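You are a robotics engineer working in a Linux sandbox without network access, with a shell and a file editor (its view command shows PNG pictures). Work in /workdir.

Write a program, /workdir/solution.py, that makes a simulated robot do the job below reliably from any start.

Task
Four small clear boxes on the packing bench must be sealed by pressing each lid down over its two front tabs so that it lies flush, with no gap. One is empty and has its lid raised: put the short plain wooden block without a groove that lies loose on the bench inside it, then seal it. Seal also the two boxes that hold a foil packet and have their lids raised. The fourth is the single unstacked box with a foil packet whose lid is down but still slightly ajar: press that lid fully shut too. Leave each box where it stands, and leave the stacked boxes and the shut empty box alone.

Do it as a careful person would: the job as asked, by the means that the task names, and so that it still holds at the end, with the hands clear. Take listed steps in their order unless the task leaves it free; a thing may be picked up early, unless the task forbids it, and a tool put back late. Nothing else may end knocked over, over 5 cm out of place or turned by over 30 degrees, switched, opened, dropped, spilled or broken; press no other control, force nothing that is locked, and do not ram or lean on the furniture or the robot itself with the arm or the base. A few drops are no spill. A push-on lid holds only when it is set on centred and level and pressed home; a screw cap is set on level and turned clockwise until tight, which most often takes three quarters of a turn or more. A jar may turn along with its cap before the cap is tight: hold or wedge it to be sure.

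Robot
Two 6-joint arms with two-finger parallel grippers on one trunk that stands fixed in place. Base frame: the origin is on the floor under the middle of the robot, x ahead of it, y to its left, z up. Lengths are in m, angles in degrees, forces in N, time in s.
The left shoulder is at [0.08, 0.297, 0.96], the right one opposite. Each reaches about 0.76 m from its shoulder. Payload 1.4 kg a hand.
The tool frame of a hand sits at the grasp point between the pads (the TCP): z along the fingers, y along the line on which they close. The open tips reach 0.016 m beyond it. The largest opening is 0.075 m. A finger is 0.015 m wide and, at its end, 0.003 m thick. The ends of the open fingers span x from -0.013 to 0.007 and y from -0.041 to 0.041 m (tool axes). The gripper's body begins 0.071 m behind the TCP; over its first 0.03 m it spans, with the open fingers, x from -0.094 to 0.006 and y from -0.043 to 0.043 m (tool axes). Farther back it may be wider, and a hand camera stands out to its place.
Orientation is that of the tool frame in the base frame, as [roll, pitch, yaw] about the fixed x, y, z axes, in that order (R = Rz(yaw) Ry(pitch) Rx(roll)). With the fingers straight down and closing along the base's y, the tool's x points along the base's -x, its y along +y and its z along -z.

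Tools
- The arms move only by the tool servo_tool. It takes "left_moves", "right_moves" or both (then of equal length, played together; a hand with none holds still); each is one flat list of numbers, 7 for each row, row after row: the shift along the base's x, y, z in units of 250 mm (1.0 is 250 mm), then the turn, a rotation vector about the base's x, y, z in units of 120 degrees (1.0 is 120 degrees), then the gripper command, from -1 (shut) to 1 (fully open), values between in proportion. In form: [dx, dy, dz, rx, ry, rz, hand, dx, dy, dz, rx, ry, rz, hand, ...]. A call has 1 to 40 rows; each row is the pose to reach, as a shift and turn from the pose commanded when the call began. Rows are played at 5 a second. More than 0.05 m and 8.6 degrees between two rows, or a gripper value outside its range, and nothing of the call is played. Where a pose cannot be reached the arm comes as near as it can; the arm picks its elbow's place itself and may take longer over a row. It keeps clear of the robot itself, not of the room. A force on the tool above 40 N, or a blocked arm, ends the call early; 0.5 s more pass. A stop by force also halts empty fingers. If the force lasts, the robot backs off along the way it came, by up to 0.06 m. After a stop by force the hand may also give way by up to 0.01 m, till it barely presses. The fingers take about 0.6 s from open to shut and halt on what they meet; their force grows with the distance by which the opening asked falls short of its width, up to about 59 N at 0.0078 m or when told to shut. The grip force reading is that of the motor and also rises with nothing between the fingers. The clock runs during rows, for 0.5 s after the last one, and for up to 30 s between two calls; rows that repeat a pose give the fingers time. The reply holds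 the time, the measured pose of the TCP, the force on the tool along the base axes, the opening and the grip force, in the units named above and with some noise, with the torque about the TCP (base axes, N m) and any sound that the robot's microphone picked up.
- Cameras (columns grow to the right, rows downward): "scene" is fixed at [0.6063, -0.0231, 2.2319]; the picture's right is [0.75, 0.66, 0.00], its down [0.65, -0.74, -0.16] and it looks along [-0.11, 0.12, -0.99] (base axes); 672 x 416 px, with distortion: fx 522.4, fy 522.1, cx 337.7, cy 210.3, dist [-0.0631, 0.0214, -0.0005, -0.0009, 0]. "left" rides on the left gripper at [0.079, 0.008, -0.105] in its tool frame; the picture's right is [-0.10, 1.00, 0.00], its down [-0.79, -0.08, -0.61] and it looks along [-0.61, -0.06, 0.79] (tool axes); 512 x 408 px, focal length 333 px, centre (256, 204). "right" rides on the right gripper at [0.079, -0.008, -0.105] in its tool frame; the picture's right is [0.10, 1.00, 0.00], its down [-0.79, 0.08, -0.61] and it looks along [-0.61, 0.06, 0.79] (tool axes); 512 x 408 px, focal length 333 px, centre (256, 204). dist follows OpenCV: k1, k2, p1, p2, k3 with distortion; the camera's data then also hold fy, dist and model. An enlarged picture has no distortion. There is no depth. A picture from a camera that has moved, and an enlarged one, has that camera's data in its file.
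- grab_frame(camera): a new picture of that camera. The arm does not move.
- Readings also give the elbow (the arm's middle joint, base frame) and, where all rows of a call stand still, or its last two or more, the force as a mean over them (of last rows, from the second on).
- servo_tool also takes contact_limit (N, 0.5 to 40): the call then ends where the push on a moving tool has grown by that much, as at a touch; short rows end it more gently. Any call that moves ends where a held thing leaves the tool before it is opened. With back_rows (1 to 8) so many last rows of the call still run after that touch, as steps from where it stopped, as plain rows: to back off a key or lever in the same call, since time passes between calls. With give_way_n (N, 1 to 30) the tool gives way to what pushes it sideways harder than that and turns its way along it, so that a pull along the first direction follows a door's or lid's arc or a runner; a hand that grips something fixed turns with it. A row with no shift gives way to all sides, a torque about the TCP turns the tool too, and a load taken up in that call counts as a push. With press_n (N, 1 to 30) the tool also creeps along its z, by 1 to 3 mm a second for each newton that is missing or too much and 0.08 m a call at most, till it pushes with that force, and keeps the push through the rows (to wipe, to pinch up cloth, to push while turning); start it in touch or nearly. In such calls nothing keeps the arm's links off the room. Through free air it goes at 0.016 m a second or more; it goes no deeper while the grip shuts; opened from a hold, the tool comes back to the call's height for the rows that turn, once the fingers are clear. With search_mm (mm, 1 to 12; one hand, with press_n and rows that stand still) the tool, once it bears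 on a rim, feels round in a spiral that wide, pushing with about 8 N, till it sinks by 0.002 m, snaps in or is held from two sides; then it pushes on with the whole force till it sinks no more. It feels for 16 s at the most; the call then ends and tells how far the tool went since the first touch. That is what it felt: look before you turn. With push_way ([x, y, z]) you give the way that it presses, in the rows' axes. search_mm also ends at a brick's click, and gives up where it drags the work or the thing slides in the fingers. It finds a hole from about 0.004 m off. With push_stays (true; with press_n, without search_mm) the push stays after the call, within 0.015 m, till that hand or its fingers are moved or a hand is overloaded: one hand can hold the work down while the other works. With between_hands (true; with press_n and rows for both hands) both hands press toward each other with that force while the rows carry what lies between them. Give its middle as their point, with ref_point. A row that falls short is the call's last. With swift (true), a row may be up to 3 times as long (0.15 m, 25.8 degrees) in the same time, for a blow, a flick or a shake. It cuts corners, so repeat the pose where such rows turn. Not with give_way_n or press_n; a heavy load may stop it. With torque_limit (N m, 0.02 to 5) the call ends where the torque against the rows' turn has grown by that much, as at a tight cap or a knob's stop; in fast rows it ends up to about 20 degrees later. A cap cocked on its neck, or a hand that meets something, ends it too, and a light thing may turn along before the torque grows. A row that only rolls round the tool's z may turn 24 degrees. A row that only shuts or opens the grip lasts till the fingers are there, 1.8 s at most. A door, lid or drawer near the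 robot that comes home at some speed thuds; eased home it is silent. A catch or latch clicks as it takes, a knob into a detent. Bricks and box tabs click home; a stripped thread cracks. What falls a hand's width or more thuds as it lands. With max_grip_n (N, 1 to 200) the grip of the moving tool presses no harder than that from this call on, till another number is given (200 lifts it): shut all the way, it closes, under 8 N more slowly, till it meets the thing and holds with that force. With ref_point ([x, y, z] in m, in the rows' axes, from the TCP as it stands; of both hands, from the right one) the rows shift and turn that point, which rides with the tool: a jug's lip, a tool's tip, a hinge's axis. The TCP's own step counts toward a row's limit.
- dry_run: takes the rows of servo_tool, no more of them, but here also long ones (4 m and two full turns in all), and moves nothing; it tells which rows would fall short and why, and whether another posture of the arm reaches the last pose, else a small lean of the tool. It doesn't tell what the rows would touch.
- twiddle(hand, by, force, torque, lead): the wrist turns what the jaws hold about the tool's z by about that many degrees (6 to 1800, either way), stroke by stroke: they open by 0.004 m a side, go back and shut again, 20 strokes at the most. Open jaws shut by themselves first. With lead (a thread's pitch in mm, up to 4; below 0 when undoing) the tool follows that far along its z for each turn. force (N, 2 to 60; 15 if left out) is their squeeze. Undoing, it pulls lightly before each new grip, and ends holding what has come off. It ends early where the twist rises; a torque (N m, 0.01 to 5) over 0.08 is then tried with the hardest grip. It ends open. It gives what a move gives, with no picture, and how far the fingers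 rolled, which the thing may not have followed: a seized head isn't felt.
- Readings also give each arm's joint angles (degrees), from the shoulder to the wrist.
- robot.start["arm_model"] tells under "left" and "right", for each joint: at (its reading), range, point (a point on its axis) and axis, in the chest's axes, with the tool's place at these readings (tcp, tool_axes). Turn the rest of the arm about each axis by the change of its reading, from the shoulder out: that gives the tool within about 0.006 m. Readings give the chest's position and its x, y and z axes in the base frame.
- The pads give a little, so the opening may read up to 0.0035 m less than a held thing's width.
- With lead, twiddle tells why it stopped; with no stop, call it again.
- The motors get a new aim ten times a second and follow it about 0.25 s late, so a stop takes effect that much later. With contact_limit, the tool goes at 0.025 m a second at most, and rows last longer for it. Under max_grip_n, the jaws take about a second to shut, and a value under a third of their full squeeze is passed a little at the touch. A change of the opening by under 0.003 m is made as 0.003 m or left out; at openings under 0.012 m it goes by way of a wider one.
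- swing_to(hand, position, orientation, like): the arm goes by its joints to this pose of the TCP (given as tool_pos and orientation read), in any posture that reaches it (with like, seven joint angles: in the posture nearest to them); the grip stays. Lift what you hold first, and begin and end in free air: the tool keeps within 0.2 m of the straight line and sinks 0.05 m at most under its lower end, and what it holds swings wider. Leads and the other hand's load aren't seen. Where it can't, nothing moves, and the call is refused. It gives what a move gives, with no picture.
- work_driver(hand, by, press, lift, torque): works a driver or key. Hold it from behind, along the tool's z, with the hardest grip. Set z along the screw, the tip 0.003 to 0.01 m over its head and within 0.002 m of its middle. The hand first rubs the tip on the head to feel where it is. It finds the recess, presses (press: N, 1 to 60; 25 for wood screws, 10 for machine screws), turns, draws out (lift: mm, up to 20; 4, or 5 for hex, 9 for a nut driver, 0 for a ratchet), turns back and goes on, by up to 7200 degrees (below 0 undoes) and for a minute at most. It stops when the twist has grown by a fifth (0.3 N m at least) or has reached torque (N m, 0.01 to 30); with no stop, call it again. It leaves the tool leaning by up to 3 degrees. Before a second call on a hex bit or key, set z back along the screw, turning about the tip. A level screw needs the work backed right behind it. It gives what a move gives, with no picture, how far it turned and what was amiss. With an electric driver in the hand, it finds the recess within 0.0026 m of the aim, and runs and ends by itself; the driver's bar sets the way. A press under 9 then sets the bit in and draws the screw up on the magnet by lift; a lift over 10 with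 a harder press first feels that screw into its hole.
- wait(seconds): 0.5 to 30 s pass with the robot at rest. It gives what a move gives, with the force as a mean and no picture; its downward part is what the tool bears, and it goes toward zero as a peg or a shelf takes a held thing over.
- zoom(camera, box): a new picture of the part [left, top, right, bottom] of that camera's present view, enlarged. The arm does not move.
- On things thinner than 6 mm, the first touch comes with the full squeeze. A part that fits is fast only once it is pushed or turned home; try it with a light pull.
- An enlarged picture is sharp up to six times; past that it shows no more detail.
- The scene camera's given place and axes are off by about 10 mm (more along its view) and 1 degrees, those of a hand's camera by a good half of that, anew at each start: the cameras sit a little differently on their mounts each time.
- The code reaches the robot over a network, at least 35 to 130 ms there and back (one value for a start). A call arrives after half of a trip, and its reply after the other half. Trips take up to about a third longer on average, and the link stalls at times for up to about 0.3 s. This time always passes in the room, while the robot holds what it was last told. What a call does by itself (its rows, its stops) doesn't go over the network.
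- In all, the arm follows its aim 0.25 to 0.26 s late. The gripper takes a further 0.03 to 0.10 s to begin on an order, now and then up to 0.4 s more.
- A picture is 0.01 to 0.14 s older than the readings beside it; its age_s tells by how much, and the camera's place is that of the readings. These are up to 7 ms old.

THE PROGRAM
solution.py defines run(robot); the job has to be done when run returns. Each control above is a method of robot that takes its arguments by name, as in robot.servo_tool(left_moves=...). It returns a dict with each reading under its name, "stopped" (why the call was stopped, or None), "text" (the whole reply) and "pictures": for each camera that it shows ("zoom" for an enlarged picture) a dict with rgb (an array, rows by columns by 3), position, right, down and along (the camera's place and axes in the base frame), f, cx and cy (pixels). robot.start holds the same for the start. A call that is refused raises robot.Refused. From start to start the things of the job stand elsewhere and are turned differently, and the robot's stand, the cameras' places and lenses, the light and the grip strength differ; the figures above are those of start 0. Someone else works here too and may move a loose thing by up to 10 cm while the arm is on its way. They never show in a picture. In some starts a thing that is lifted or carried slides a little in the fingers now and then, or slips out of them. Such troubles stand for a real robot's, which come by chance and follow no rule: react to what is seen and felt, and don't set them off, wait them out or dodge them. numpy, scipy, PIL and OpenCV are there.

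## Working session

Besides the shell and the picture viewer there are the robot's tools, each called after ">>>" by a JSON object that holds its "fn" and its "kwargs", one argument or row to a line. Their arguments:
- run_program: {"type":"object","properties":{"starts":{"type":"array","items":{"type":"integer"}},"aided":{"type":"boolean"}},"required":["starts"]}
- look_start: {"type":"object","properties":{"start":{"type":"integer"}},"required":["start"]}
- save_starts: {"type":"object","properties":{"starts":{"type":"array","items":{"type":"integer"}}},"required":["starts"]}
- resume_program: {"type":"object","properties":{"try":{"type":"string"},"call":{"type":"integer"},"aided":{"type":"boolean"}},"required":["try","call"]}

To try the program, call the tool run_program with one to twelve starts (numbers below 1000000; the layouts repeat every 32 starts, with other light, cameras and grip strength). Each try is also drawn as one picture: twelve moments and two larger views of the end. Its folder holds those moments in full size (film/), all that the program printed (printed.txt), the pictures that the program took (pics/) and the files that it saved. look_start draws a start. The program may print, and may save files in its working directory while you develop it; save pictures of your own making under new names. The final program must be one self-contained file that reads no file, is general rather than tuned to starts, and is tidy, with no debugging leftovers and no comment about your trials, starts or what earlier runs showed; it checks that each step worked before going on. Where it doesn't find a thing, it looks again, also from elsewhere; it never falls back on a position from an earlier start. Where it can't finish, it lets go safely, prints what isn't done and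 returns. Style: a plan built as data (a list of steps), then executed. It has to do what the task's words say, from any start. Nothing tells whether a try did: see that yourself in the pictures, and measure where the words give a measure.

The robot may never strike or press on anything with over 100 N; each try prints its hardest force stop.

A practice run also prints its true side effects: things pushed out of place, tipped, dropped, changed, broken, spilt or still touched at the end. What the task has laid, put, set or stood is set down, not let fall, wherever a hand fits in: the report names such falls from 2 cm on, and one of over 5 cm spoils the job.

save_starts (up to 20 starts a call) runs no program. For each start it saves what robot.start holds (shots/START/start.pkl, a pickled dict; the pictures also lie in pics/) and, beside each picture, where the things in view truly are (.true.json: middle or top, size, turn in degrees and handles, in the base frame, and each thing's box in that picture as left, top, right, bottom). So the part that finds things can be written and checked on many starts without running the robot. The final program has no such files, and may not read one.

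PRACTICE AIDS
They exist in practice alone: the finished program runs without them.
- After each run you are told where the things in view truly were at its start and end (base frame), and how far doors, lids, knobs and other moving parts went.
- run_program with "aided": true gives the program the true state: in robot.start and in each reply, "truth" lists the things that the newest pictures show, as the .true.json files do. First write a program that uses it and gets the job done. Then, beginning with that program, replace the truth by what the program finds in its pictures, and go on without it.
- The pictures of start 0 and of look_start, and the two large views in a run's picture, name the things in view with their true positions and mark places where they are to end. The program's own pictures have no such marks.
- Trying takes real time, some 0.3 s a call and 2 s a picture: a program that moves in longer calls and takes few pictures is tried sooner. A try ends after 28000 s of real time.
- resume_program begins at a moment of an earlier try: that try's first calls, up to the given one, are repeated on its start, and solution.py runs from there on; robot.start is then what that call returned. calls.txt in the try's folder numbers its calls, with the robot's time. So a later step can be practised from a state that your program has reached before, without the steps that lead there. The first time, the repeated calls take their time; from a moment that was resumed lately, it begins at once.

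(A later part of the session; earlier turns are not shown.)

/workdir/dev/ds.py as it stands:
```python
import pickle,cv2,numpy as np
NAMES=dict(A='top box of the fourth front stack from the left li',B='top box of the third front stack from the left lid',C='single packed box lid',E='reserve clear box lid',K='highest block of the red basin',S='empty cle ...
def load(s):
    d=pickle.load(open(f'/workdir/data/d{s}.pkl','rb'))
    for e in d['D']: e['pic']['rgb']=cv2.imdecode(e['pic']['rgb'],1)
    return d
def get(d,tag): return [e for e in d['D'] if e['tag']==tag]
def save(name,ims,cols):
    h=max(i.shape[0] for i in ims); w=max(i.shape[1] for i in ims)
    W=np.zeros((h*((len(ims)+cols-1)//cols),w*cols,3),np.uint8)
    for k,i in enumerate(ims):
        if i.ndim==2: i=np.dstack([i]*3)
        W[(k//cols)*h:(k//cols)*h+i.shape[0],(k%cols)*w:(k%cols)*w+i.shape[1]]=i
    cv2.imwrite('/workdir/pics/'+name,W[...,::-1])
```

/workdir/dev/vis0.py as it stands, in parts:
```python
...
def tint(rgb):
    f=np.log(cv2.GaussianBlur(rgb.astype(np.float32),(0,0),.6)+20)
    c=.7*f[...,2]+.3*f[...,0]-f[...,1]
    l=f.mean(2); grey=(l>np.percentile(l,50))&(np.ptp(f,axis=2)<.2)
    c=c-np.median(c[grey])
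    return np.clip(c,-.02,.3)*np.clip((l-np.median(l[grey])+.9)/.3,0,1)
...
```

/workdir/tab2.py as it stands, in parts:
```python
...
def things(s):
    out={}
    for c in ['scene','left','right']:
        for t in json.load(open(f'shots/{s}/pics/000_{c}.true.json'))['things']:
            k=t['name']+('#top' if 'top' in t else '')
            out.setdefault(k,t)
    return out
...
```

View /workdir/start0/pics/000_scene.png

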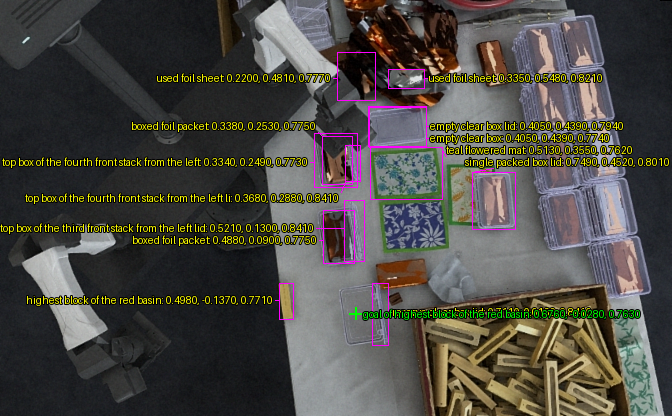

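```bash
cd /workdir && python3 tab2.py && cat dev/kcal.py dev/kfit.py dev/mont.py && ls pics runs/008_start0 runs/008_start0/pics | head -120
```

```text
0 th 49.4 B [0.523 0.132] |A [0.02 0.22] C [0.441 0.032] E [ 0.03  -0.221] Eang 0 Bang 0 blk [-0.221 -0.156] robot [-0.44   0.312] z 0.79 f 522.4 (416, 672) camz 2.23
1 th 39.5 B [0.495 0.259] |A [0.021 0.22 ] C [0.442 0.032] E [ 0.01  -0.219] Eang 5 Bang -0 blk [-0.201 -0.132] robot [-0.547  0.115] z 0.79 f 334.9 (416, 672) camz 1.88
2 th 41.0 B [0.533 0.091] |A [0.02 0.22] C [0.442 0.032] E [ 0.03 -0.22] Eang -0 Bang -0 blk [-0.17 -0.25] robot [-0.462  0.281] z 0.79 f 420.9 (416, 672) camz 1.84
3 th -0.1 B [0.44 0.12] |A [0.021 0.22 ] C [0.442 0.032] E [ 0.02  -0.228] Eang -2 Bang 0 blk [-0.19  -0.131] robot [-0.44  -0.121] z 0.79 f 316.2 (416, 672) camz 1.75
4 th 38.5 B [0.477 0.087] |A [0.021 0.22 ] C [0.442 0.032] E [ 0.029 -0.22 ] Eang -0 Bang -0 blk [-0.174 -0.148] robot [-0.427  0.229] z 0.79 f 489.4 (416, 672) camz 1.86
5 th -0.2 B [0.393 0.039] |A [0.02 0.22] C [0.442 0.032] E [ 0.029 -0.22 ] Eang -0 Bang -0 blk [-0.164 -0.232] robot [-0.393 -0.04 ] z 0.79 f 519.2 (416, 672) camz 1.78
6 th -2.8 B [0.402 0.023] |A [0.021 0.22 ] C [0.442 0.032] E [ 0.03 -0.22] Eang -0 Bang -0 blk [-0.161 -0.214] robot [-0.4   -0.043] z 0.79 f 489.0 (416, 672) camz 1.76
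7 th 1.1 B [ 0.393 -0.029] |A [0.02 0.22] C [0.443 0.032] E [ 0.03  -0.221] Eang 0 Bang 0 blk [-0.174 -0.067] robot [-0.392  0.036] z 0.79 f 470.2 (416, 672) camz 2.08
8 th 40.4 B [0.53  0.081] |A [0.02 0.22] C [0.442 0.032] E [ 0.029 -0.22 ] Eang 0 Bang 0 blk [-0.174 -0.13 ] robot [-0.456  0.281] z 0.79 f 335.5 (416, 672) camz 1.88
9 th -51.7 B [ 0.52  -0.102] |A [0.02 0.22] C [0.442 0.032] E [ 0.03 -0.22] Eang -0 Bang -0 blk [-0.189 -0.199] robot [-0.403 -0.345] z 0.79 f 327.2 (416, 672) camz 1.81
10 th 40.9 B [0.489 0.087] |A [0.021 0.22 ] C [0.443 0.032] E [ 0.03 -0.22] Eang -0 Bang -0 blk [-0.185 -0.19 ] robot [-0.427  0.254] z 0.79 f 505.2 (416, 672) camz 1.87
11 th 39.3 B [0.495 0.067] |A [0.021 0.22 ] C [0.442 0.032] E [ 0.029 -0.22 ] Eang -0 Bang -0 blk [-0.195 -0.278] robot [-0.426  0.261] z 0.79 f 460.1 (416, 672) camz 1.81
12 th 3.6 B [0.415 0.103] |A [0.02 0.22] C [0.442 0.032] E [ 0.029 -0.22 ] Eang -0 Bang -0 blk [-0.192 -0.281] robot [-0.421 -0.077] z 0.79 f 522.4 (416, 672) camz 2.16
13 th 39.0 B [0.492 0.055] |A [0.021 0.22 ] C [0.442 0.032] E [ 0.03  -0.219] Eang -0 Bang -0 blk [-0.165 -0.3  ] robot [-0.417  0.267] z 0.79 f 377.1 (416, 672) camz 1.85
14 th 1.6 B [0.398 0.173] |A [0.02 0.22] C [0.442 0.032] E [ 0.03 -0.22] Eang 0 Bang 0 blk [-0.177 -0.279] robot [-0.403 -0.162] z 0.79 f 420.2 (416, 672) camz 1.80
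15 th 42.7 B [0.541 0.093] |A [0.02  0.221] C [0.442 0.032] E [ 0.029 -0.22 ] Eang -0 Bang -0 blk [-0.174 -0.137] robot [-0.461  0.299] z 0.79 f 279.0 (416, 672) camz 1.89
16 th 5.8 B [0.395 0.085] |A [0.019 0.219] C [0.441 0.032] E [ 0.03 -0.22] Eang -0 Bang -0 blk [-0.13  -0.255] robot [-0.402 -0.045] z 0.79 f 522.4 (416, 672) camz 2.12
17 th -2.8 B [0.375 0.043] |A [0.02  0.219] C [0.442 0.032] E [ 0.03  -0.221] Eang -0 Bang -0 blk [-0.142 -0.267] robot [-0.372 -0.061] z 0.79 f 350.8 (416, 672) camz 1.78
18 th 38.5 B [0.54  0.045] |A [0.02  0.219] C [0.442 0.032] E [ 0.029 -0.22 ] Eang -0 Bang -0 blk [-0.142 -0.162] robot [-0.451  0.301] z 0.79 f 406.5 (416, 672) camz 1.82
19 th 38.5 B [0.475 0.051] |A [0.02  0.219] C [0.442 0.032] E [ 0.029 -0.22 ] Eang -0 Bang -0 blk [-0.123 -0.18 ] robot [-0.403  0.256] z 0.79 f 391.0 (416, 672) camz 1.82
20 th 38.2 B [0.494 0.243] |A [0.019 0.22 ] C [0.441 0.032] E [ 0.029 -0.22 ] Eang -0 Bang -0 blk [-0.175 -0.303] robot [-0.538  0.115] z 0.79 f 414.3 (416, 672) camz 1.83
21 th -0.3 B [ 0.43  -0.176] |A [0.021 0.22 ] C [0.442 0.032] E [ 0.03 -0.22] Eang -0 Bang -0 blk [-0.18 -0.1 ] robot [-0.431  0.173] z 0.79 f 335.2 (416, 672) camz 1.75
22 th -1.6 B [0.381 0.063] |A [0.021 0.22 ] C [0.442 0.032] E [ 0.029 -0.22 ] Eang -0 Bang -0 blk [-0.163 -0.318] robot [-0.379 -0.074] z 0.79 f 522.4 (416, 672) camz 2.15
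23 th 2.0 B [0.427 0.158] |A [0.02 0.22] C [0.441 0.032] E [ 0.029 -0.22 ] Eang -0 Bang -0 blk [-0.14  -0.263] robot [-0.432 -0.143] z 0.79 f 299.4 (416, 672) camz 1.84
24 th -6.7 B [0.384 0.076] |A [0.021 0.22 ] C [0.442 0.032] E [ 0.013 -0.198] Eang -8 Bang -0 blk [-0.15  -0.085] robot [-0.373 -0.12 ] z 0.79 f 482.0 (416, 672) camz 2.12
25 th -3.6 B [0.373 0.067] |A [0.02 0.22] C [0.442 0.032] E [ 0.03  -0.221] Eang 0 Bang 0 blk [-0.141 -0.155] robot [-0.368 -0.09 ] z 0.79 f 327.8 (416, 672) camz 1.74
26 th 42.0 B [0.485 0.089] |A [0.02 0.22] C [0.442 0.032] E [ 0.029 -0.22 ] Eang -0 Bang -0 blk [-0.214 -0.238] robot [-0.42   0.258] z 0.79 f 374.4 (416, 672) camz 1.83
27 th -2.0 B [0.41  0.054] |A [0.02 0.22] C [0.441 0.032] E [ 0.029 -0.22 ] Eang -0 Bang -0 blk [-0.169 -0.165] robot [-0.408 -0.068] z 0.79 f 522.4 (416, 672) camz 2.11
28 th 0.9 B [0.378 0.023] |A [0.021 0.22 ] C [0.443 0.032] E [ 0.029 -0.22 ] Eang -0 Bang -0 blk [-0.179 -0.092] robot [-0.378 -0.017] z 0.79 f 456.6 (416, 672) camz 2.07
29 th -6.7 B [0.364 0.04 ] |A [0.021 0.22 ] C [0.442 0.032] E [ 0.03 -0.22] Eang -0 Bang -0 blk [-0.122 -0.204] robot [-0.357 -0.082] z 0.79 f 470.9 (416, 672) camz 1.77
30 th 44.4 B [0.539 0.132] |A [0.021 0.22 ] C [0.442 0.032] E [ 0.011 -0.212] Eang -7 Bang -0 blk [-0.196 -0.084] robot [-0.478  0.283] z 0.79 f 489.2 (416, 672) camz 1.86
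31 th -39.0 B [ 0.481 -0.07 ] |A [0.021 0.22 ] C [0.443 0.032] E [ 0.03 -0.22] Eang 0 Bang 0 blk [-0.193 -0.083] robot [-0.418 -0.248] z 0.79 f 425.2 (416, 672) camz 1.74

0 [0.369 0.29 ] L0.31 R0.67 | [0.523 0.132] L0.49 R0.63 | [0.71  0.011] L0.71 R0.72 | [0.786 0.488] L0.75 R1.07 | [ 0.498 -0.137] L0.62 R0.47 0.96
1 [0.371 0.442] L0.34 R0.80 | [0.495 0.259] L0.44 R0.71 | [0.642 0.096] L0.62 R0.70 | [0.816 0.565] L0.80 R1.15 | [0.424 0.029] L0.45 R0.49 0.9601
2 [0.404 0.27 ] L0.35 R0.67 | [0.533 0.091] L0.52 R0.61 | [ 0.7   -0.056] L0.73 R0.68 | [0.846 0.405] L0.79 R1.06 | [ 0.569 -0.209] L0.72 R0.52 0.9598
3 [0.461 0.34 ] L0.40 R0.76 | [0.44 0.12] L0.42 R0.57 | [ 0.46  -0.108] L0.57 R0.44 | [0.882 0.151] L0.84 R0.94 | [ 0.25  -0.011] L0.36 R0.35 0.96
4 [0.356 0.272] L0.30 R0.64 | [0.477 0.087] L0.47 R0.57 | [ 0.637 -0.067] L0.68 R0.62 | [0.803 0.387] L0.75 R1.01 | [ 0.433 -0.137] L0.57 R0.41 0.96
5 [0.414 0.259] L0.36 R0.66 | [0.393 0.039] L0.42 R0.48 | [ 0.421 -0.181] L0.60 R0.38 | [0.835 0.069] L0.81 R0.86 | [ 0.228 -0.192] L0.52 R0.20 0.9601
6 [0.434 0.242] L0.38 R0.66 | [0.402 0.023] L0.44 R0.47 | [ 0.421 -0.198] L0.62 R0.38 | [0.845 0.033] L0.83 R0.85 | [ 0.231 -0.183] L0.51 R0.21 0.9598
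7 [0.409 0.191] L0.37 R0.60 | [ 0.393 -0.029] L0.47 R0.43 | [ 0.427 -0.249] L0.66 R0.37 | [0.835 0.011] L0.83 R0.84 | [ 0.22  -0.099] L0.43 R0.26 0.96
8 [0.403 0.262] L0.35 R0.66 | [0.53  0.081] L0.52 R0.61 | [ 0.695 -0.068] L0.73 R0.68 | [0.846 0.391] L0.79 R1.05 | [ 0.482 -0.131] L0.60 R0.45 0.9601
9 [0.705 0.019] L0.70 R0.72 | [ 0.52  -0.102] L0.61 R0.50 | [ 0.366 -0.262] L0.64 R0.31 | [ 0.819 -0.429] L1.05 R0.77 | [ 0.247 -0.077] L0.42 R0.29 0.9601
10 [0.361 0.267] L0.30 R0.64 | [0.489 0.087] L0.48 R0.58 | [ 0.656 -0.06 ] L0.70 R0.64 | [0.803 0.401] L0.75 R1.02 | [ 0.474 -0.178] L0.63 R0.43 0.9601
11 [0.372 0.25 ] L0.32 R0.63 | [0.495 0.067] L0.49 R0.57 | [ 0.657 -0.085] L0.71 R0.63 | [0.817 0.371] L0.76 R1.01 | [ 0.52  -0.271] L0.73 R0.46 0.9601
12 [0.421 0.324] L0.36 R0.72 | [0.415 0.103] L0.41 R0.54 | [ 0.458 -0.115] L0.58 R0.44 | [0.854 0.162] L0.81 R0.92 | [ 0.241 -0.189] L0.52 R0.21 0.96
13 [0.37  0.239] L0.32 R0.62 | [0.492 0.055] L0.50 R0.56 | [ 0.653 -0.097] L0.71 R0.63 | [0.816 0.358] L0.76 R1.00 | [ 0.553 -0.282] L0.76 R0.49 0.96
14 [0.412 0.393] L0.36 R0.78 | [0.398 0.173] L0.36 R0.58 | [ 0.434 -0.046] L0.51 R0.45 | [0.839 0.217] L0.78 R0.93 | [ 0.229 -0.111] L0.44 R0.25 0.9599
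15 [0.406 0.269] L0.35 R0.67 | [0.541 0.093] L0.52 R0.62 | [ 0.712 -0.049] L0.74 R0.70 | [0.844 0.416] L0.79 R1.06 | [ 0.506 -0.126] L0.62 R0.48 0.9599
16 [0.392 0.305] L0.33 R0.69 | [0.395 0.085] L0.40 R0.51 | [ 0.447 -0.131] L0.58 R0.42 | [0.831 0.161] L0.78 R0.90 | [ 0.291 -0.182] L0.53 R0.26 0.9601
17 [0.406 0.261] L0.35 R0.66 | [0.375 0.043] L0.41 R0.47 | [ 0.394 -0.179] L0.58 R0.36 | [0.818 0.053] L0.80 R0.84 | [ 0.22  -0.217] L0.54 R0.18 0.9599
18 [0.419 0.229] L0.37 R0.64 | [0.54  0.045] L0.54 R0.59 | [ 0.7   -0.109] L0.76 R0.67 | [0.866 0.345] L0.81 R1.03 | [ 0.53 -0.17] L0.66 R0.49 0.9601
19 [0.354 0.235] L0.30 R0.61 | [0.475 0.051] L0.48 R0.54 | [ 0.635 -0.103] L0.70 R0.61 | [0.801 0.351] L0.74 R0.99 | [ 0.491 -0.166] L0.63 R0.45 0.9599
20 [0.373 0.428] L0.34 R0.79 | [0.494 0.243] L0.44 R0.70 | [0.653 0.088] L0.63 R0.71 | [0.821 0.541] L0.80 R1.13 | [ 0.544 -0.103] L0.63 R0.52 0.9599
21 [0.452 0.044] L0.47 R0.52 | [ 0.43  -0.176] L0.60 R0.39 | [ 0.459 -0.396] L0.80 R0.41 | [ 0.872 -0.147] L0.93 R0.83 | [ 0.249 -0.275] L0.61 R0.19 0.9598
22 [0.408 0.282] L0.35 R0.68 | [0.381 0.063] L0.40 R0.48 | [ 0.404 -0.158] L0.57 R0.37 | [0.824 0.082] L0.79 R0.85 | [ 0.209 -0.25 ] L0.57 R0.16 0.96
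23 [0.439 0.379] L0.39 R0.78 | [0.427 0.158] L0.39 R0.59 | [ 0.464 -0.061] L0.54 R0.47 | [0.867 0.205] L0.81 R0.95 | [ 0.296 -0.11 ] L0.47 R0.30 0.9599
24 [0.43  0.292] L0.37 R0.70 | [0.384 0.076] L0.39 R0.50 | [ 0.374 -0.122] L0.53 R0.36 | [0.827 0.056] L0.80 R0.85 | [0.225 0.009] L0.33 R0.35 0.9599
25 [0.407 0.285] L0.35 R0.68 | [0.373 0.067] L0.39 R0.48 | [ 0.389 -0.155] L0.56 R0.36 | [0.816 0.071] L0.79 R0.84 | [ 0.223 -0.079] L0.41 R0.27 0.9601
26 [0.353 0.266] L0.29 R0.64 | [0.485 0.089] L0.47 R0.58 | [ 0.654 -0.055] L0.69 R0.64 | [0.792 0.408] L0.74 R1.02 | [ 0.485 -0.231] L0.68 R0.43 0.9601
27 [0.438 0.273] L0.38 R0.69 | [0.41  0.054] L0.43 R0.50 | [ 0.431 -0.167] L0.60 R0.39 | [0.852 0.07 ] L0.82 R0.87 | [ 0.235 -0.105] L0.44 R0.26 0.9599
28 [0.395 0.243] L0.34 R0.64 | [0.378 0.023] L0.42 R0.45 | [ 0.411 -0.196] L0.61 R0.37 | [0.82  0.062] L0.80 R0.84 | [ 0.201 -0.072] L0.40 R0.27 0.96
29 [0.41  0.256] L0.35 R0.66 | [0.364 0.04 ] L0.40 R0.46 | [ 0.368 -0.182] L0.57 R0.33 | [0.807 0.02 ] L0.80 R0.81 | [ 0.219 -0.148] L0.48 R0.22 0.9599
30 [0.4   0.304] L0.34 R0.69 | [0.539 0.132] L0.51 R0.65 | [ 0.695 -0.012] L0.71 R0.70 | [0.833 0.464] L0.79 R1.09 | [ 0.458 -0.065] L0.54 R0.46 0.9601
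31 [0.636 0.088] L0.61 R0.69 | [ 0.481 -0.07 ] L0.56 R0.48 | [ 0.366 -0.26 ] L0.64 R0.31 | [ 0.845 -0.324] L1.00 R0.79 | [ 0.279 -0.013] L0.38 R0.36 0.9602
from core0 import *
from scipy.optimize import least_squares
out=pickle.load(open('/tmp/kf.pkl','rb'))
def RB(x): return turn(x[3:6]*[1,1,0])@turn(x[3:6]*UP)
for s,L in out.items():
    kin=Kin(L[0]['model']['left'],np.array(L[0]['chest']))
    def res1(e,z):
        dq=np.insert(z[:6],2,0); a=e['arm']; p0,R0=kin.fk(a['q']); p1,R1=kin.fk(a['q']+dq)
        cam=np.array([.079,.008,-.105]); M=turn(z[9:12])
        b=a['R'].T@(e['x'][:3]-a['p']); b=cam+z[6:9]+M@(b-cam)
        return np.r_[(a['p']+p1-p0+R1@R0.T@a['R']@b-e['x0'][:3])*1000,np.degrees(Rot.from_matrix(R1@R0.T@a['R']@M@a['R'].T@RB(e['x'])@RB(e['x0']).T).as_rotvec())],(p1-p0)*1000
    U=[e for e in L if e['tag'][-1]!='C']
    r=least_squares(lambda z:np.r_[np.concatenate([res1(e,z)[0]/[1.5,1.5,1.5,.4,.4,.4] for e in U]),z[:6]/.04,z[6:9]/.004,z[9:]/.007],np.zeros(12),loss='soft_l1')
    z=r.x; print(s,'dq',np.round(np.degrees(z[:6]),2),'mount',np.round(z[6:9]*1000,1),np.round(np.degrees(z[9:]),2))
    for e in L:
        a,b=res1(e,z); lev=e['arm']['p']+turn(e['x'][3:6]*[1,1,0]).T@(e['x'][:3]-e['arm']['p'])-e['x0'][:3]
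        if s==35 or e['tag'][-1]=='C': print('  ',e['tag'].ljust(6),'%.2f'%e['sc'],'q6 %4.0f'%np.degrees(e['arm']['q'][6]),'raw',np.round((e['x']-e['x0'])[:3]*1000),np.round(np.degrees(e['x']-e['x0'])[3:6],1),'lev',np.round(lev*1000),'res',np.round(a,1),'tcp err',np.round(b))
    print('  rms',np.sqrt(np.mean([res1(e,z)[0]**2 for e in U],0)),'fk-read',np.abs([kin.fk(e['arm']['q'])[0]-e['arm']['p'] for e in L]).max(0))
from vis0 import *
W=wire(G); out={}
for s in (35,46,54):
    d=load(s); out[s]=[]
    for e in d['D']:
        if 'look' not in e['tag']: continue
        k=e['tag'][-1]; v=View(e['pic']); x0=true_x(d,k); c=[]; w=np.ones(len(W[2]))
        if k!='E': w[W[2]==2]=0
        for dy in (-6,-3,0,3,6):
            for dz in (-.012,0,.012):
                x=x0.copy(); x[5]+=np.radians(dy); x[:3]+=dz*unit(x0[:3]-v.pos); c.append(slide(v,W,x,90,w))
        c.sort(key=lambda a:-a[0]); sig=np.array([.002,.002,.004,.03,.03,.02,0])
        sc,x=max((cem(lambda X:v.support(*place(W,X))@w/w.sum()-.002*((X[:,3:5]/.06)**2).sum(1),x,sig,200,20) for _,x in c[:3]),key=lambda a:a[0])
        out[s].append(dict(tag=e['tag'],x=x,x0=x0,sc=sc,arm=e['arm'],pos=v.pos,R=v.R,model=d['model'],chest=d['chest']))
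pickle.dump(out,open('/tmp/kf.pkl','wb'))
import sys,glob
from PIL import Image
out=sys.argv[1]; cols=int(sys.argv[2]); w=int(sys.argv[3]); fs=sys.argv[4:]
ims=[Image.open(f).convert('RGB') for f in fs]
ims=[i.resize((w,int(i.height*w/i.width)),Image.LANCZOS) if i.width!=w else i for i in ims]
h=max(i.height for i in ims)
W=Image.new('RGB',(w*cols,h*((len(ims)+cols-1)//cols)))
for k,i in enumerate(ims): W.paste(i,((k%cols)*w,(k//cols)*h))
W.save(out)
pics:
h.png
m0.png
m1.png
m2.png
m3.png
z.png

runs/008_start0:
calls.txt
data.pkl
film
film.png
pics
printed.txt
solution.py

runs/008_start0/pics:
000_left.json
000_left.png
000_right.json
000_right.png
000_scene.json
000_scene.png
004_scene.json
004_scene.png
005_zoom.json
005_zoom.png
006_zoom.json
006_zoom.png
007_zoom.json
007_zoom.png
008_zoom.json
008_zoom.png
009_zoom.json
009_zoom.png
010_zoom.json
010_zoom.png
011_zoom.json
011_zoom.png
012_zoom.json
012_zoom.png
013_zoom.json
013_zoom.png
014_zoom.json
014_zoom.png
015_zoom.json
015_zoom.png
016_zoom.json
016_zoom.png
017_zoom.json
017_zoom.png
020_left.json
020_left.png
022_left.json
022_left.png
025_left.json
025_left.png
030_right.json
030_right.png
032_right.json
032_right.png
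```

```bash
cd /workdir/dev && cat > /tmp/a.py <<'E'
import sys; sys.path.insert(0,'/workdir/dev')
from ds import *
ims=[]
for s in (0,9,22):
    d=load(s)
    for t in ('lookA','lookE','lookC','lookK'):
        e=get(d,t)
        ims.append(e[0]['pic']['rgb'] if e else np.zeros((408,512,3),np.uint8))
save('m0.png',ims,4)
ims=[]
for s in (0,3,9,15,21,22):
    d=load(s); ims.append(get(d,'scene')[0]['pic']['rgb'])
save('m1.png',ims,3)
E
python3 /tmp/a.py; cat e4.py
```

```text
import cv2
def run(robot):
    L=Arm(robot,'left'); R=Arm(robot,'right'); D=[]; TT={}; S=hand_spheres(.0375)
    def keep(tag,r,cam,arm=None):
        p=dict(r['pictures'][cam]); p['rgb']=cv2.imencode('.png',p['rgb'])[1]
        for t in r['truth']: TT[t['name']+('#top' if 'top' in t else '')]=t
        D.append(dict(tag=tag,pic=p,truth=r['truth'],arm=arm and dict(side=arm.side,p=arm.p,R=arm.R,q=arm.q,w=arm.w)))
    keep('start',robot.start,'scene')
    az=np.radians(-85); R.joint(R.kin.base*[1,1,0]+.24*heading(az)+[0,0,1.06],tool_R(az,np.radians(20),0))
    names=dict(A='top box of the fourth front stack from the left li',B='top box of the third front stack from the left lid',C='single packed box lid',E='reserve clear box lid')
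    cam=np.array([.079,.008,-.105]); aim=unit(np.array([-.61,-.06,.79])-.27*np.array([-.79,-.08,-.61]))
    for roll in (0,-80,80):
      for k,extra,lean in (('A',0,0),('A',25,0),('B',0,0),('B',15,60),('B',15,-60),('E',0,0),('C',0,0)):
        t=TT[names[k]]; P=np.array(t['pivot'])-.054*np.cross(unit(t['axis']),UP)
        d=P-L.kin.base; az=np.arctan2(d[1],d[0]); ok=[]
        for t in range(-10 if not lean else 10,70,5):
            Rr=tool_R(az,np.radians(t),np.radians(roll),np.radians(lean)); p=P-Rr@(cam+.29*aim)
            while ((p+S[:,:3]@Rr.T)[:,2]-S[:,3]).min()<.925: p=p-Rr@aim*.01+.001*UP
            q,m,sl=L.kin.ik(p,Rr)
            if m>3 and sl>.01 and p[0]>.19: ok.append((p,Rr))
        if not ok: continue
        p,Rr=ok[min(extra//5,len(ok)-1)]
        L.line(L.cp+.03*UP); 
        L.joint(p,Rr); keep('look'+k,robot.grab_frame(camera='left'),'left',L)
        if k=='C': keep('zlookC',robot.zoom(camera='left',box=[106,0,406,240]),'zoom',L)
    pickle.dump(dict(D=D,TT=TT,model=robot.start['arm_model'],chest=robot.start['chest position']),open('data.pkl','wb'))
```

View /workdir/pics/m0.png

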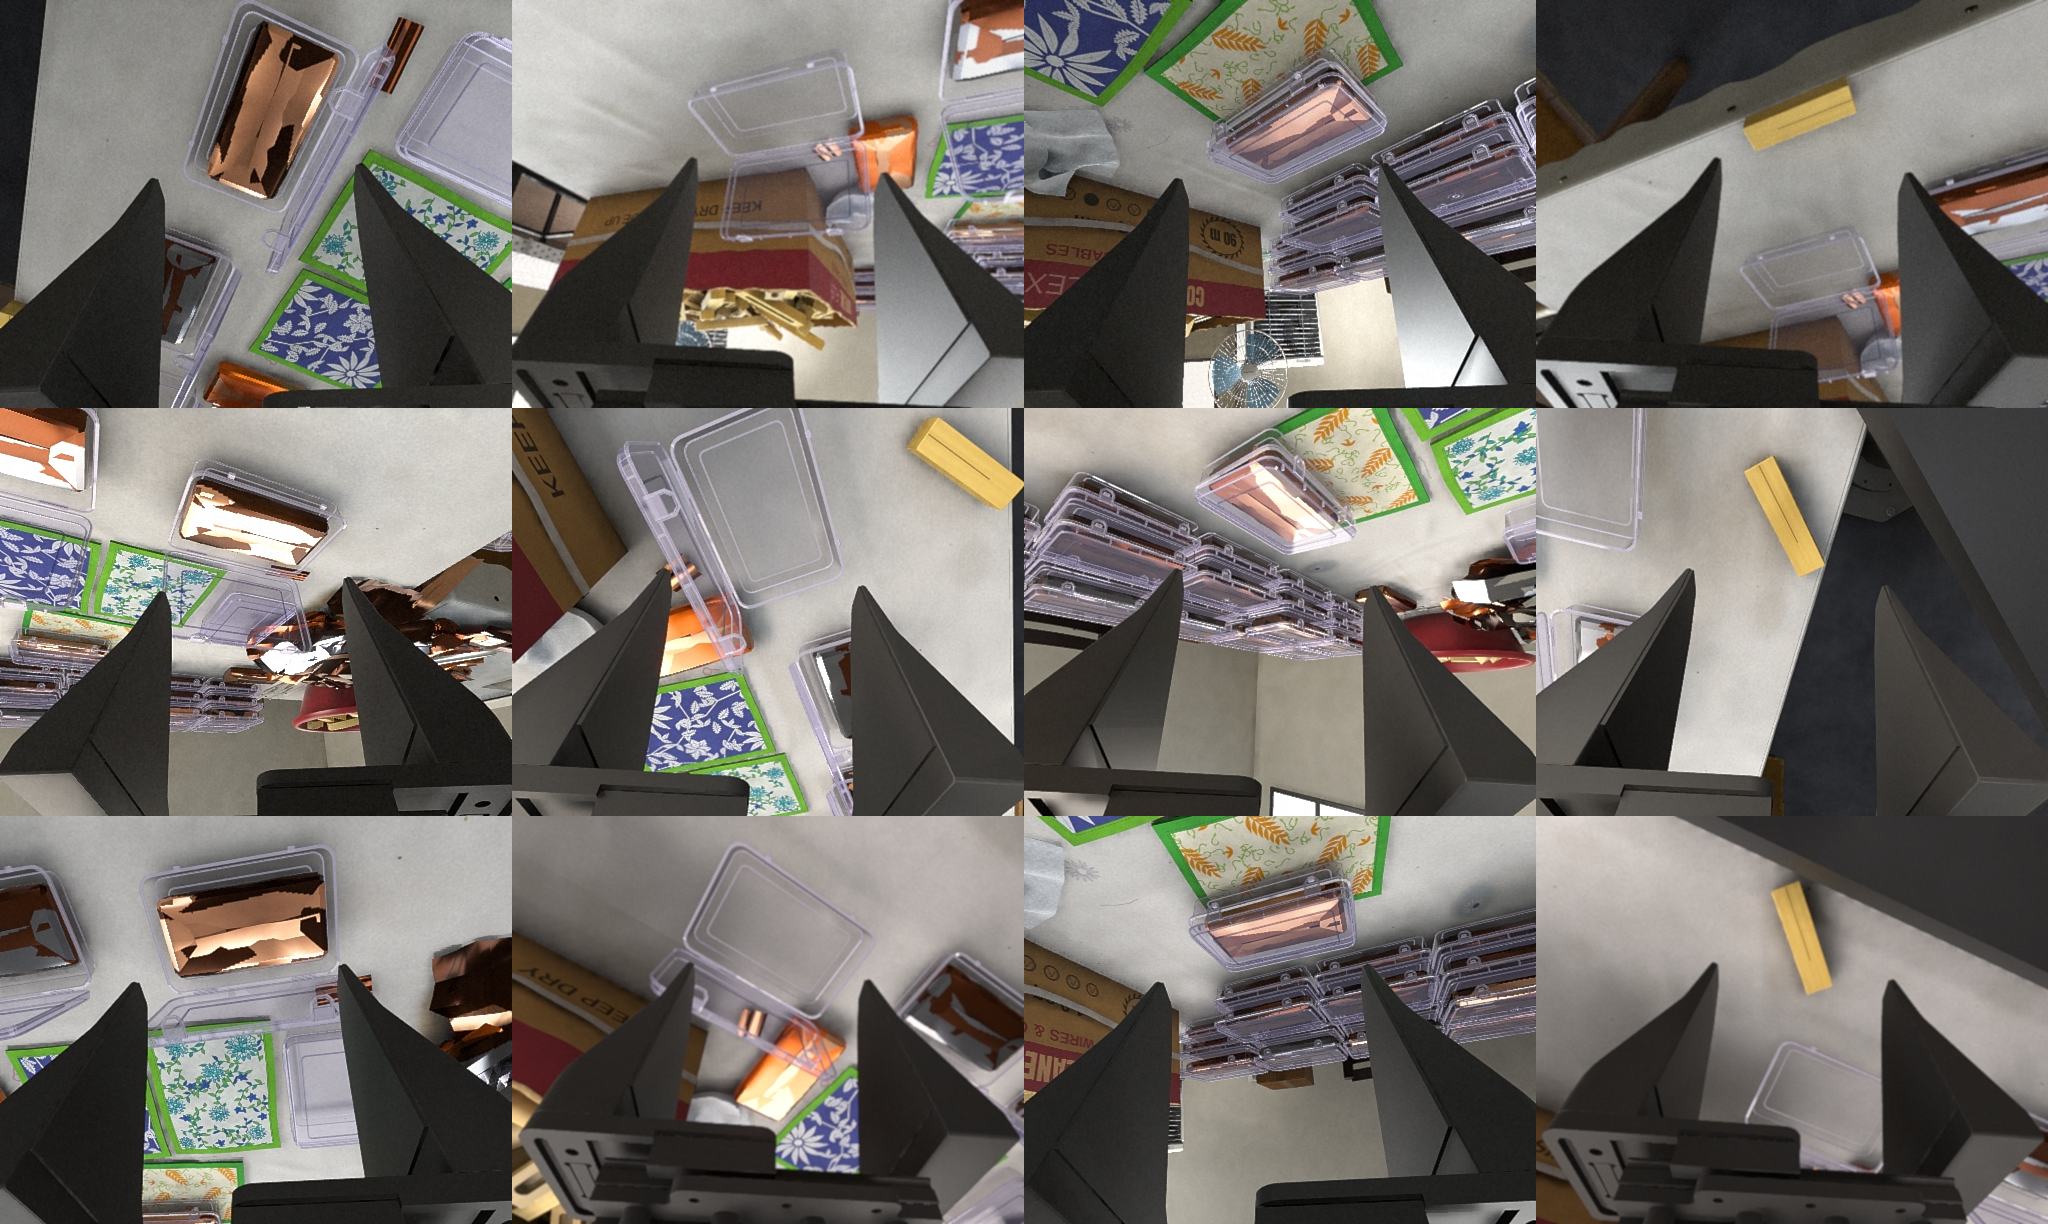

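View /workdir/pics/m1.png

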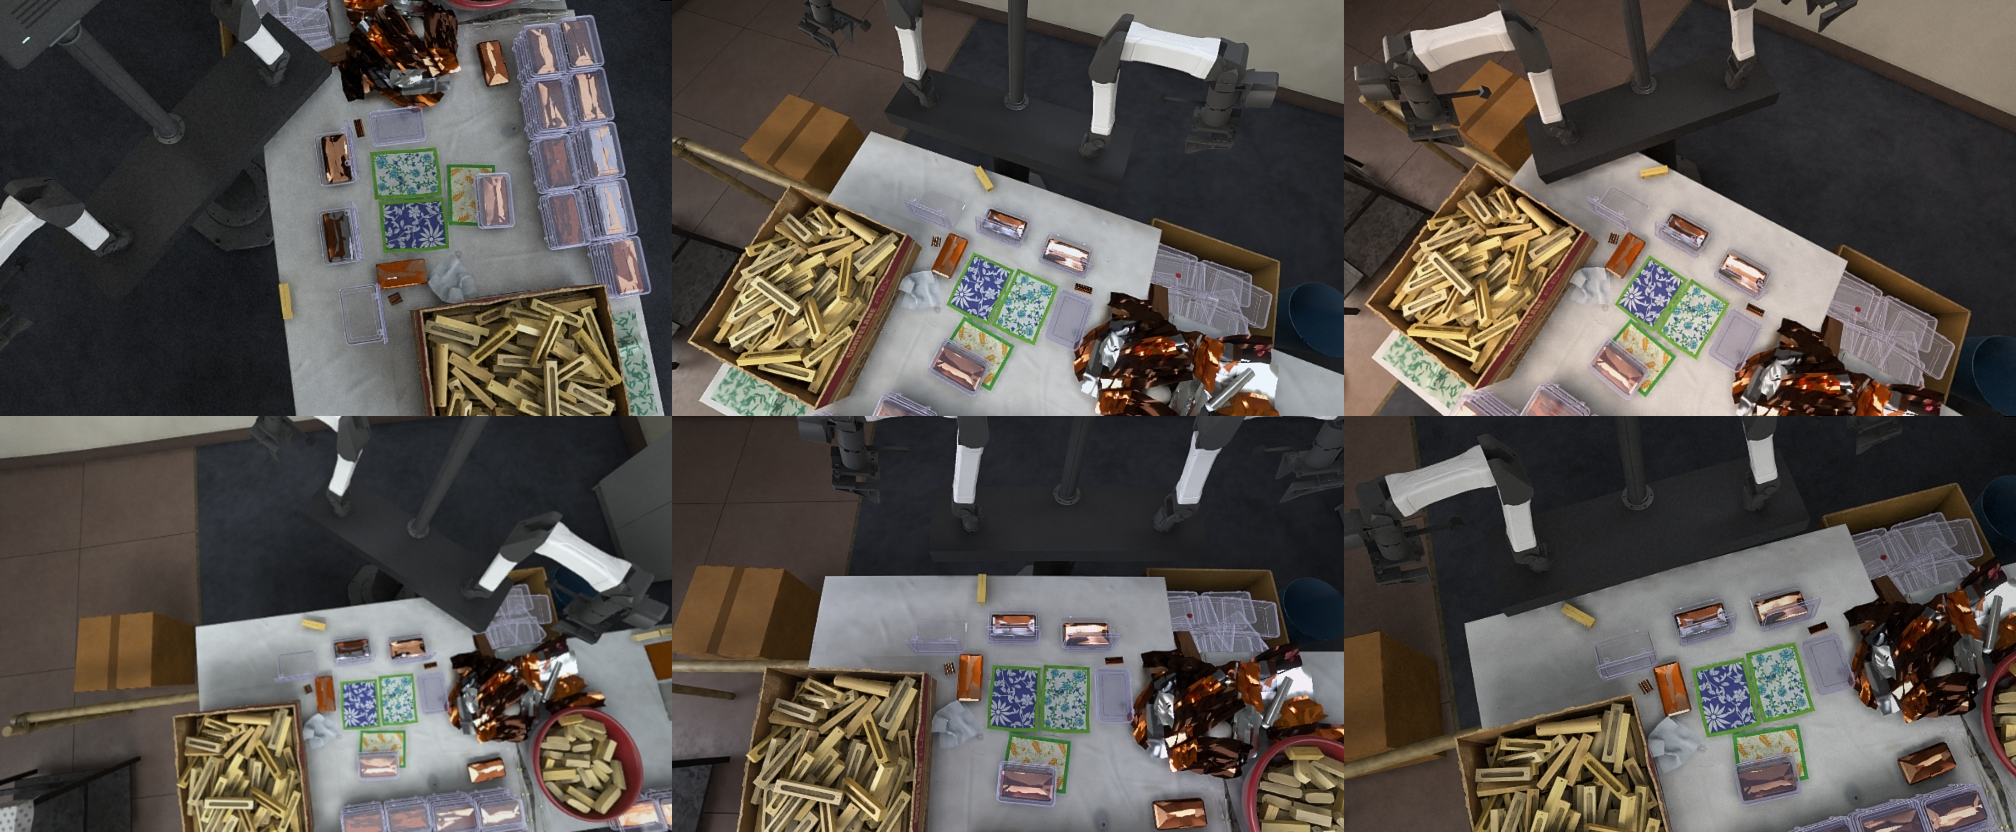

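```bash
cd /workdir/dev && cat > /tmp/a.py <<'E'
import sys; sys.path.insert(0,'/workdir/dev')
from vis0 import *
def K(p): return np.array([[p['f'],0,p['cx']-.5],[0,p['f'],p['cy']-.5],[0,0,1]])@np.array([p['right'],p['down'],p['along']])
def top(tiles,res=.0012):
    pos=np.array(tiles[0]['position']); x0,x1,y0,y1=.08,1.1,-.7,.8
    w,h=int((y1-y0)/res),int((x1-x0)/res)
    p=dict(position=pos,right=[0,-1,0],down=[-1,0,0],along=[0,0,-1],f=(pos[2]-.787)/res,cx=(y1-pos[1])/res,cy=(x1-pos[0])/res)
    rgb=np.zeros((h,w,3),np.uint8)
    for t in tiles:
        cv2.warpPerspective(t['rgb'],K(p)@np.linalg.inv(K(t)),(w,h),rgb,cv2.INTER_LINEAR,cv2.BORDER_TRANSPARENT)
    p['rgb']=rgb; return p
ims=[]
for s in (15,21):
    d=load(s); p=top([e['pic'] for e in get(d,'tile')]); print(len(get(d,'tile')))
    ims+= [p['rgb'],np.clip(tint(p['rgb'])*1500+30,0,255).astype(np.uint8)]
save('m0.png',[cv2.resize(i,None,fx=.8,fy=.8,interpolation=cv2.INTER_AREA) for i in ims],2)
E
python3 /tmp/a.py; cd ..; python3 -c "
from tab2 import *
print({tuple(things(s)['highest block of the red basin']['size']) for s in range(32)})
for k,t in things(0).items(): print(k,{a:b for a,b in t.items() if a in('centre','top','size','yaw')})
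" | cut -c1-170
```

```text
11
9
{(0.095, 0.025, 0.022)}
highest block of the red basin {'centre': [0.498, -0.137, 0.771], 'size': [0.095, 0.025, 0.022], 'yaw': -40.0}
reserve clear box#top {'top': [0.676, -0.028, 0.763], 'size': [0.139, 0.088], 'yaw': -41.0}
reserve clear box lid {'centre': [0.711, 0.013, 0.841]}
top box of the fourth front stack from the left li {'centre': [0.368, 0.288, 0.841]}
top box of the third front stack from the left lid {'centre': [0.521, 0.13, 0.841]}
single packed box lid {'centre': [0.749, 0.452, 0.801]}
boxed foil packet {'centre': [0.338, 0.253, 0.775], 'size': [0.136, 0.074, 0.023], 'yaw': -41.0}
top box of the fourth front stack from the left {'centre': [0.334, 0.249, 0.773], 'size': [0.151, 0.104, 0.027], 'yaw': -41.0}
long foil scrap {'centre': [0.324, 0.368, 0.761]}
empty clear box lid {'centre': [0.405, 0.439, 0.794]}
empty clear box {'centre': [0.405, 0.439, 0.774], 'size': [0.151, 0.104, 0.027], 'yaw': -132.0}
used foil sheet {'centre': [0.22, 0.481, 0.777]}
teal flowered mat {'centre': [0.513, 0.355, 0.762]}
crumpled foil wad {'centre': [0.315, 0.511, 0.774], 'size': [0.08, 0.051, 0.028], 'yaw': 14.0}
```

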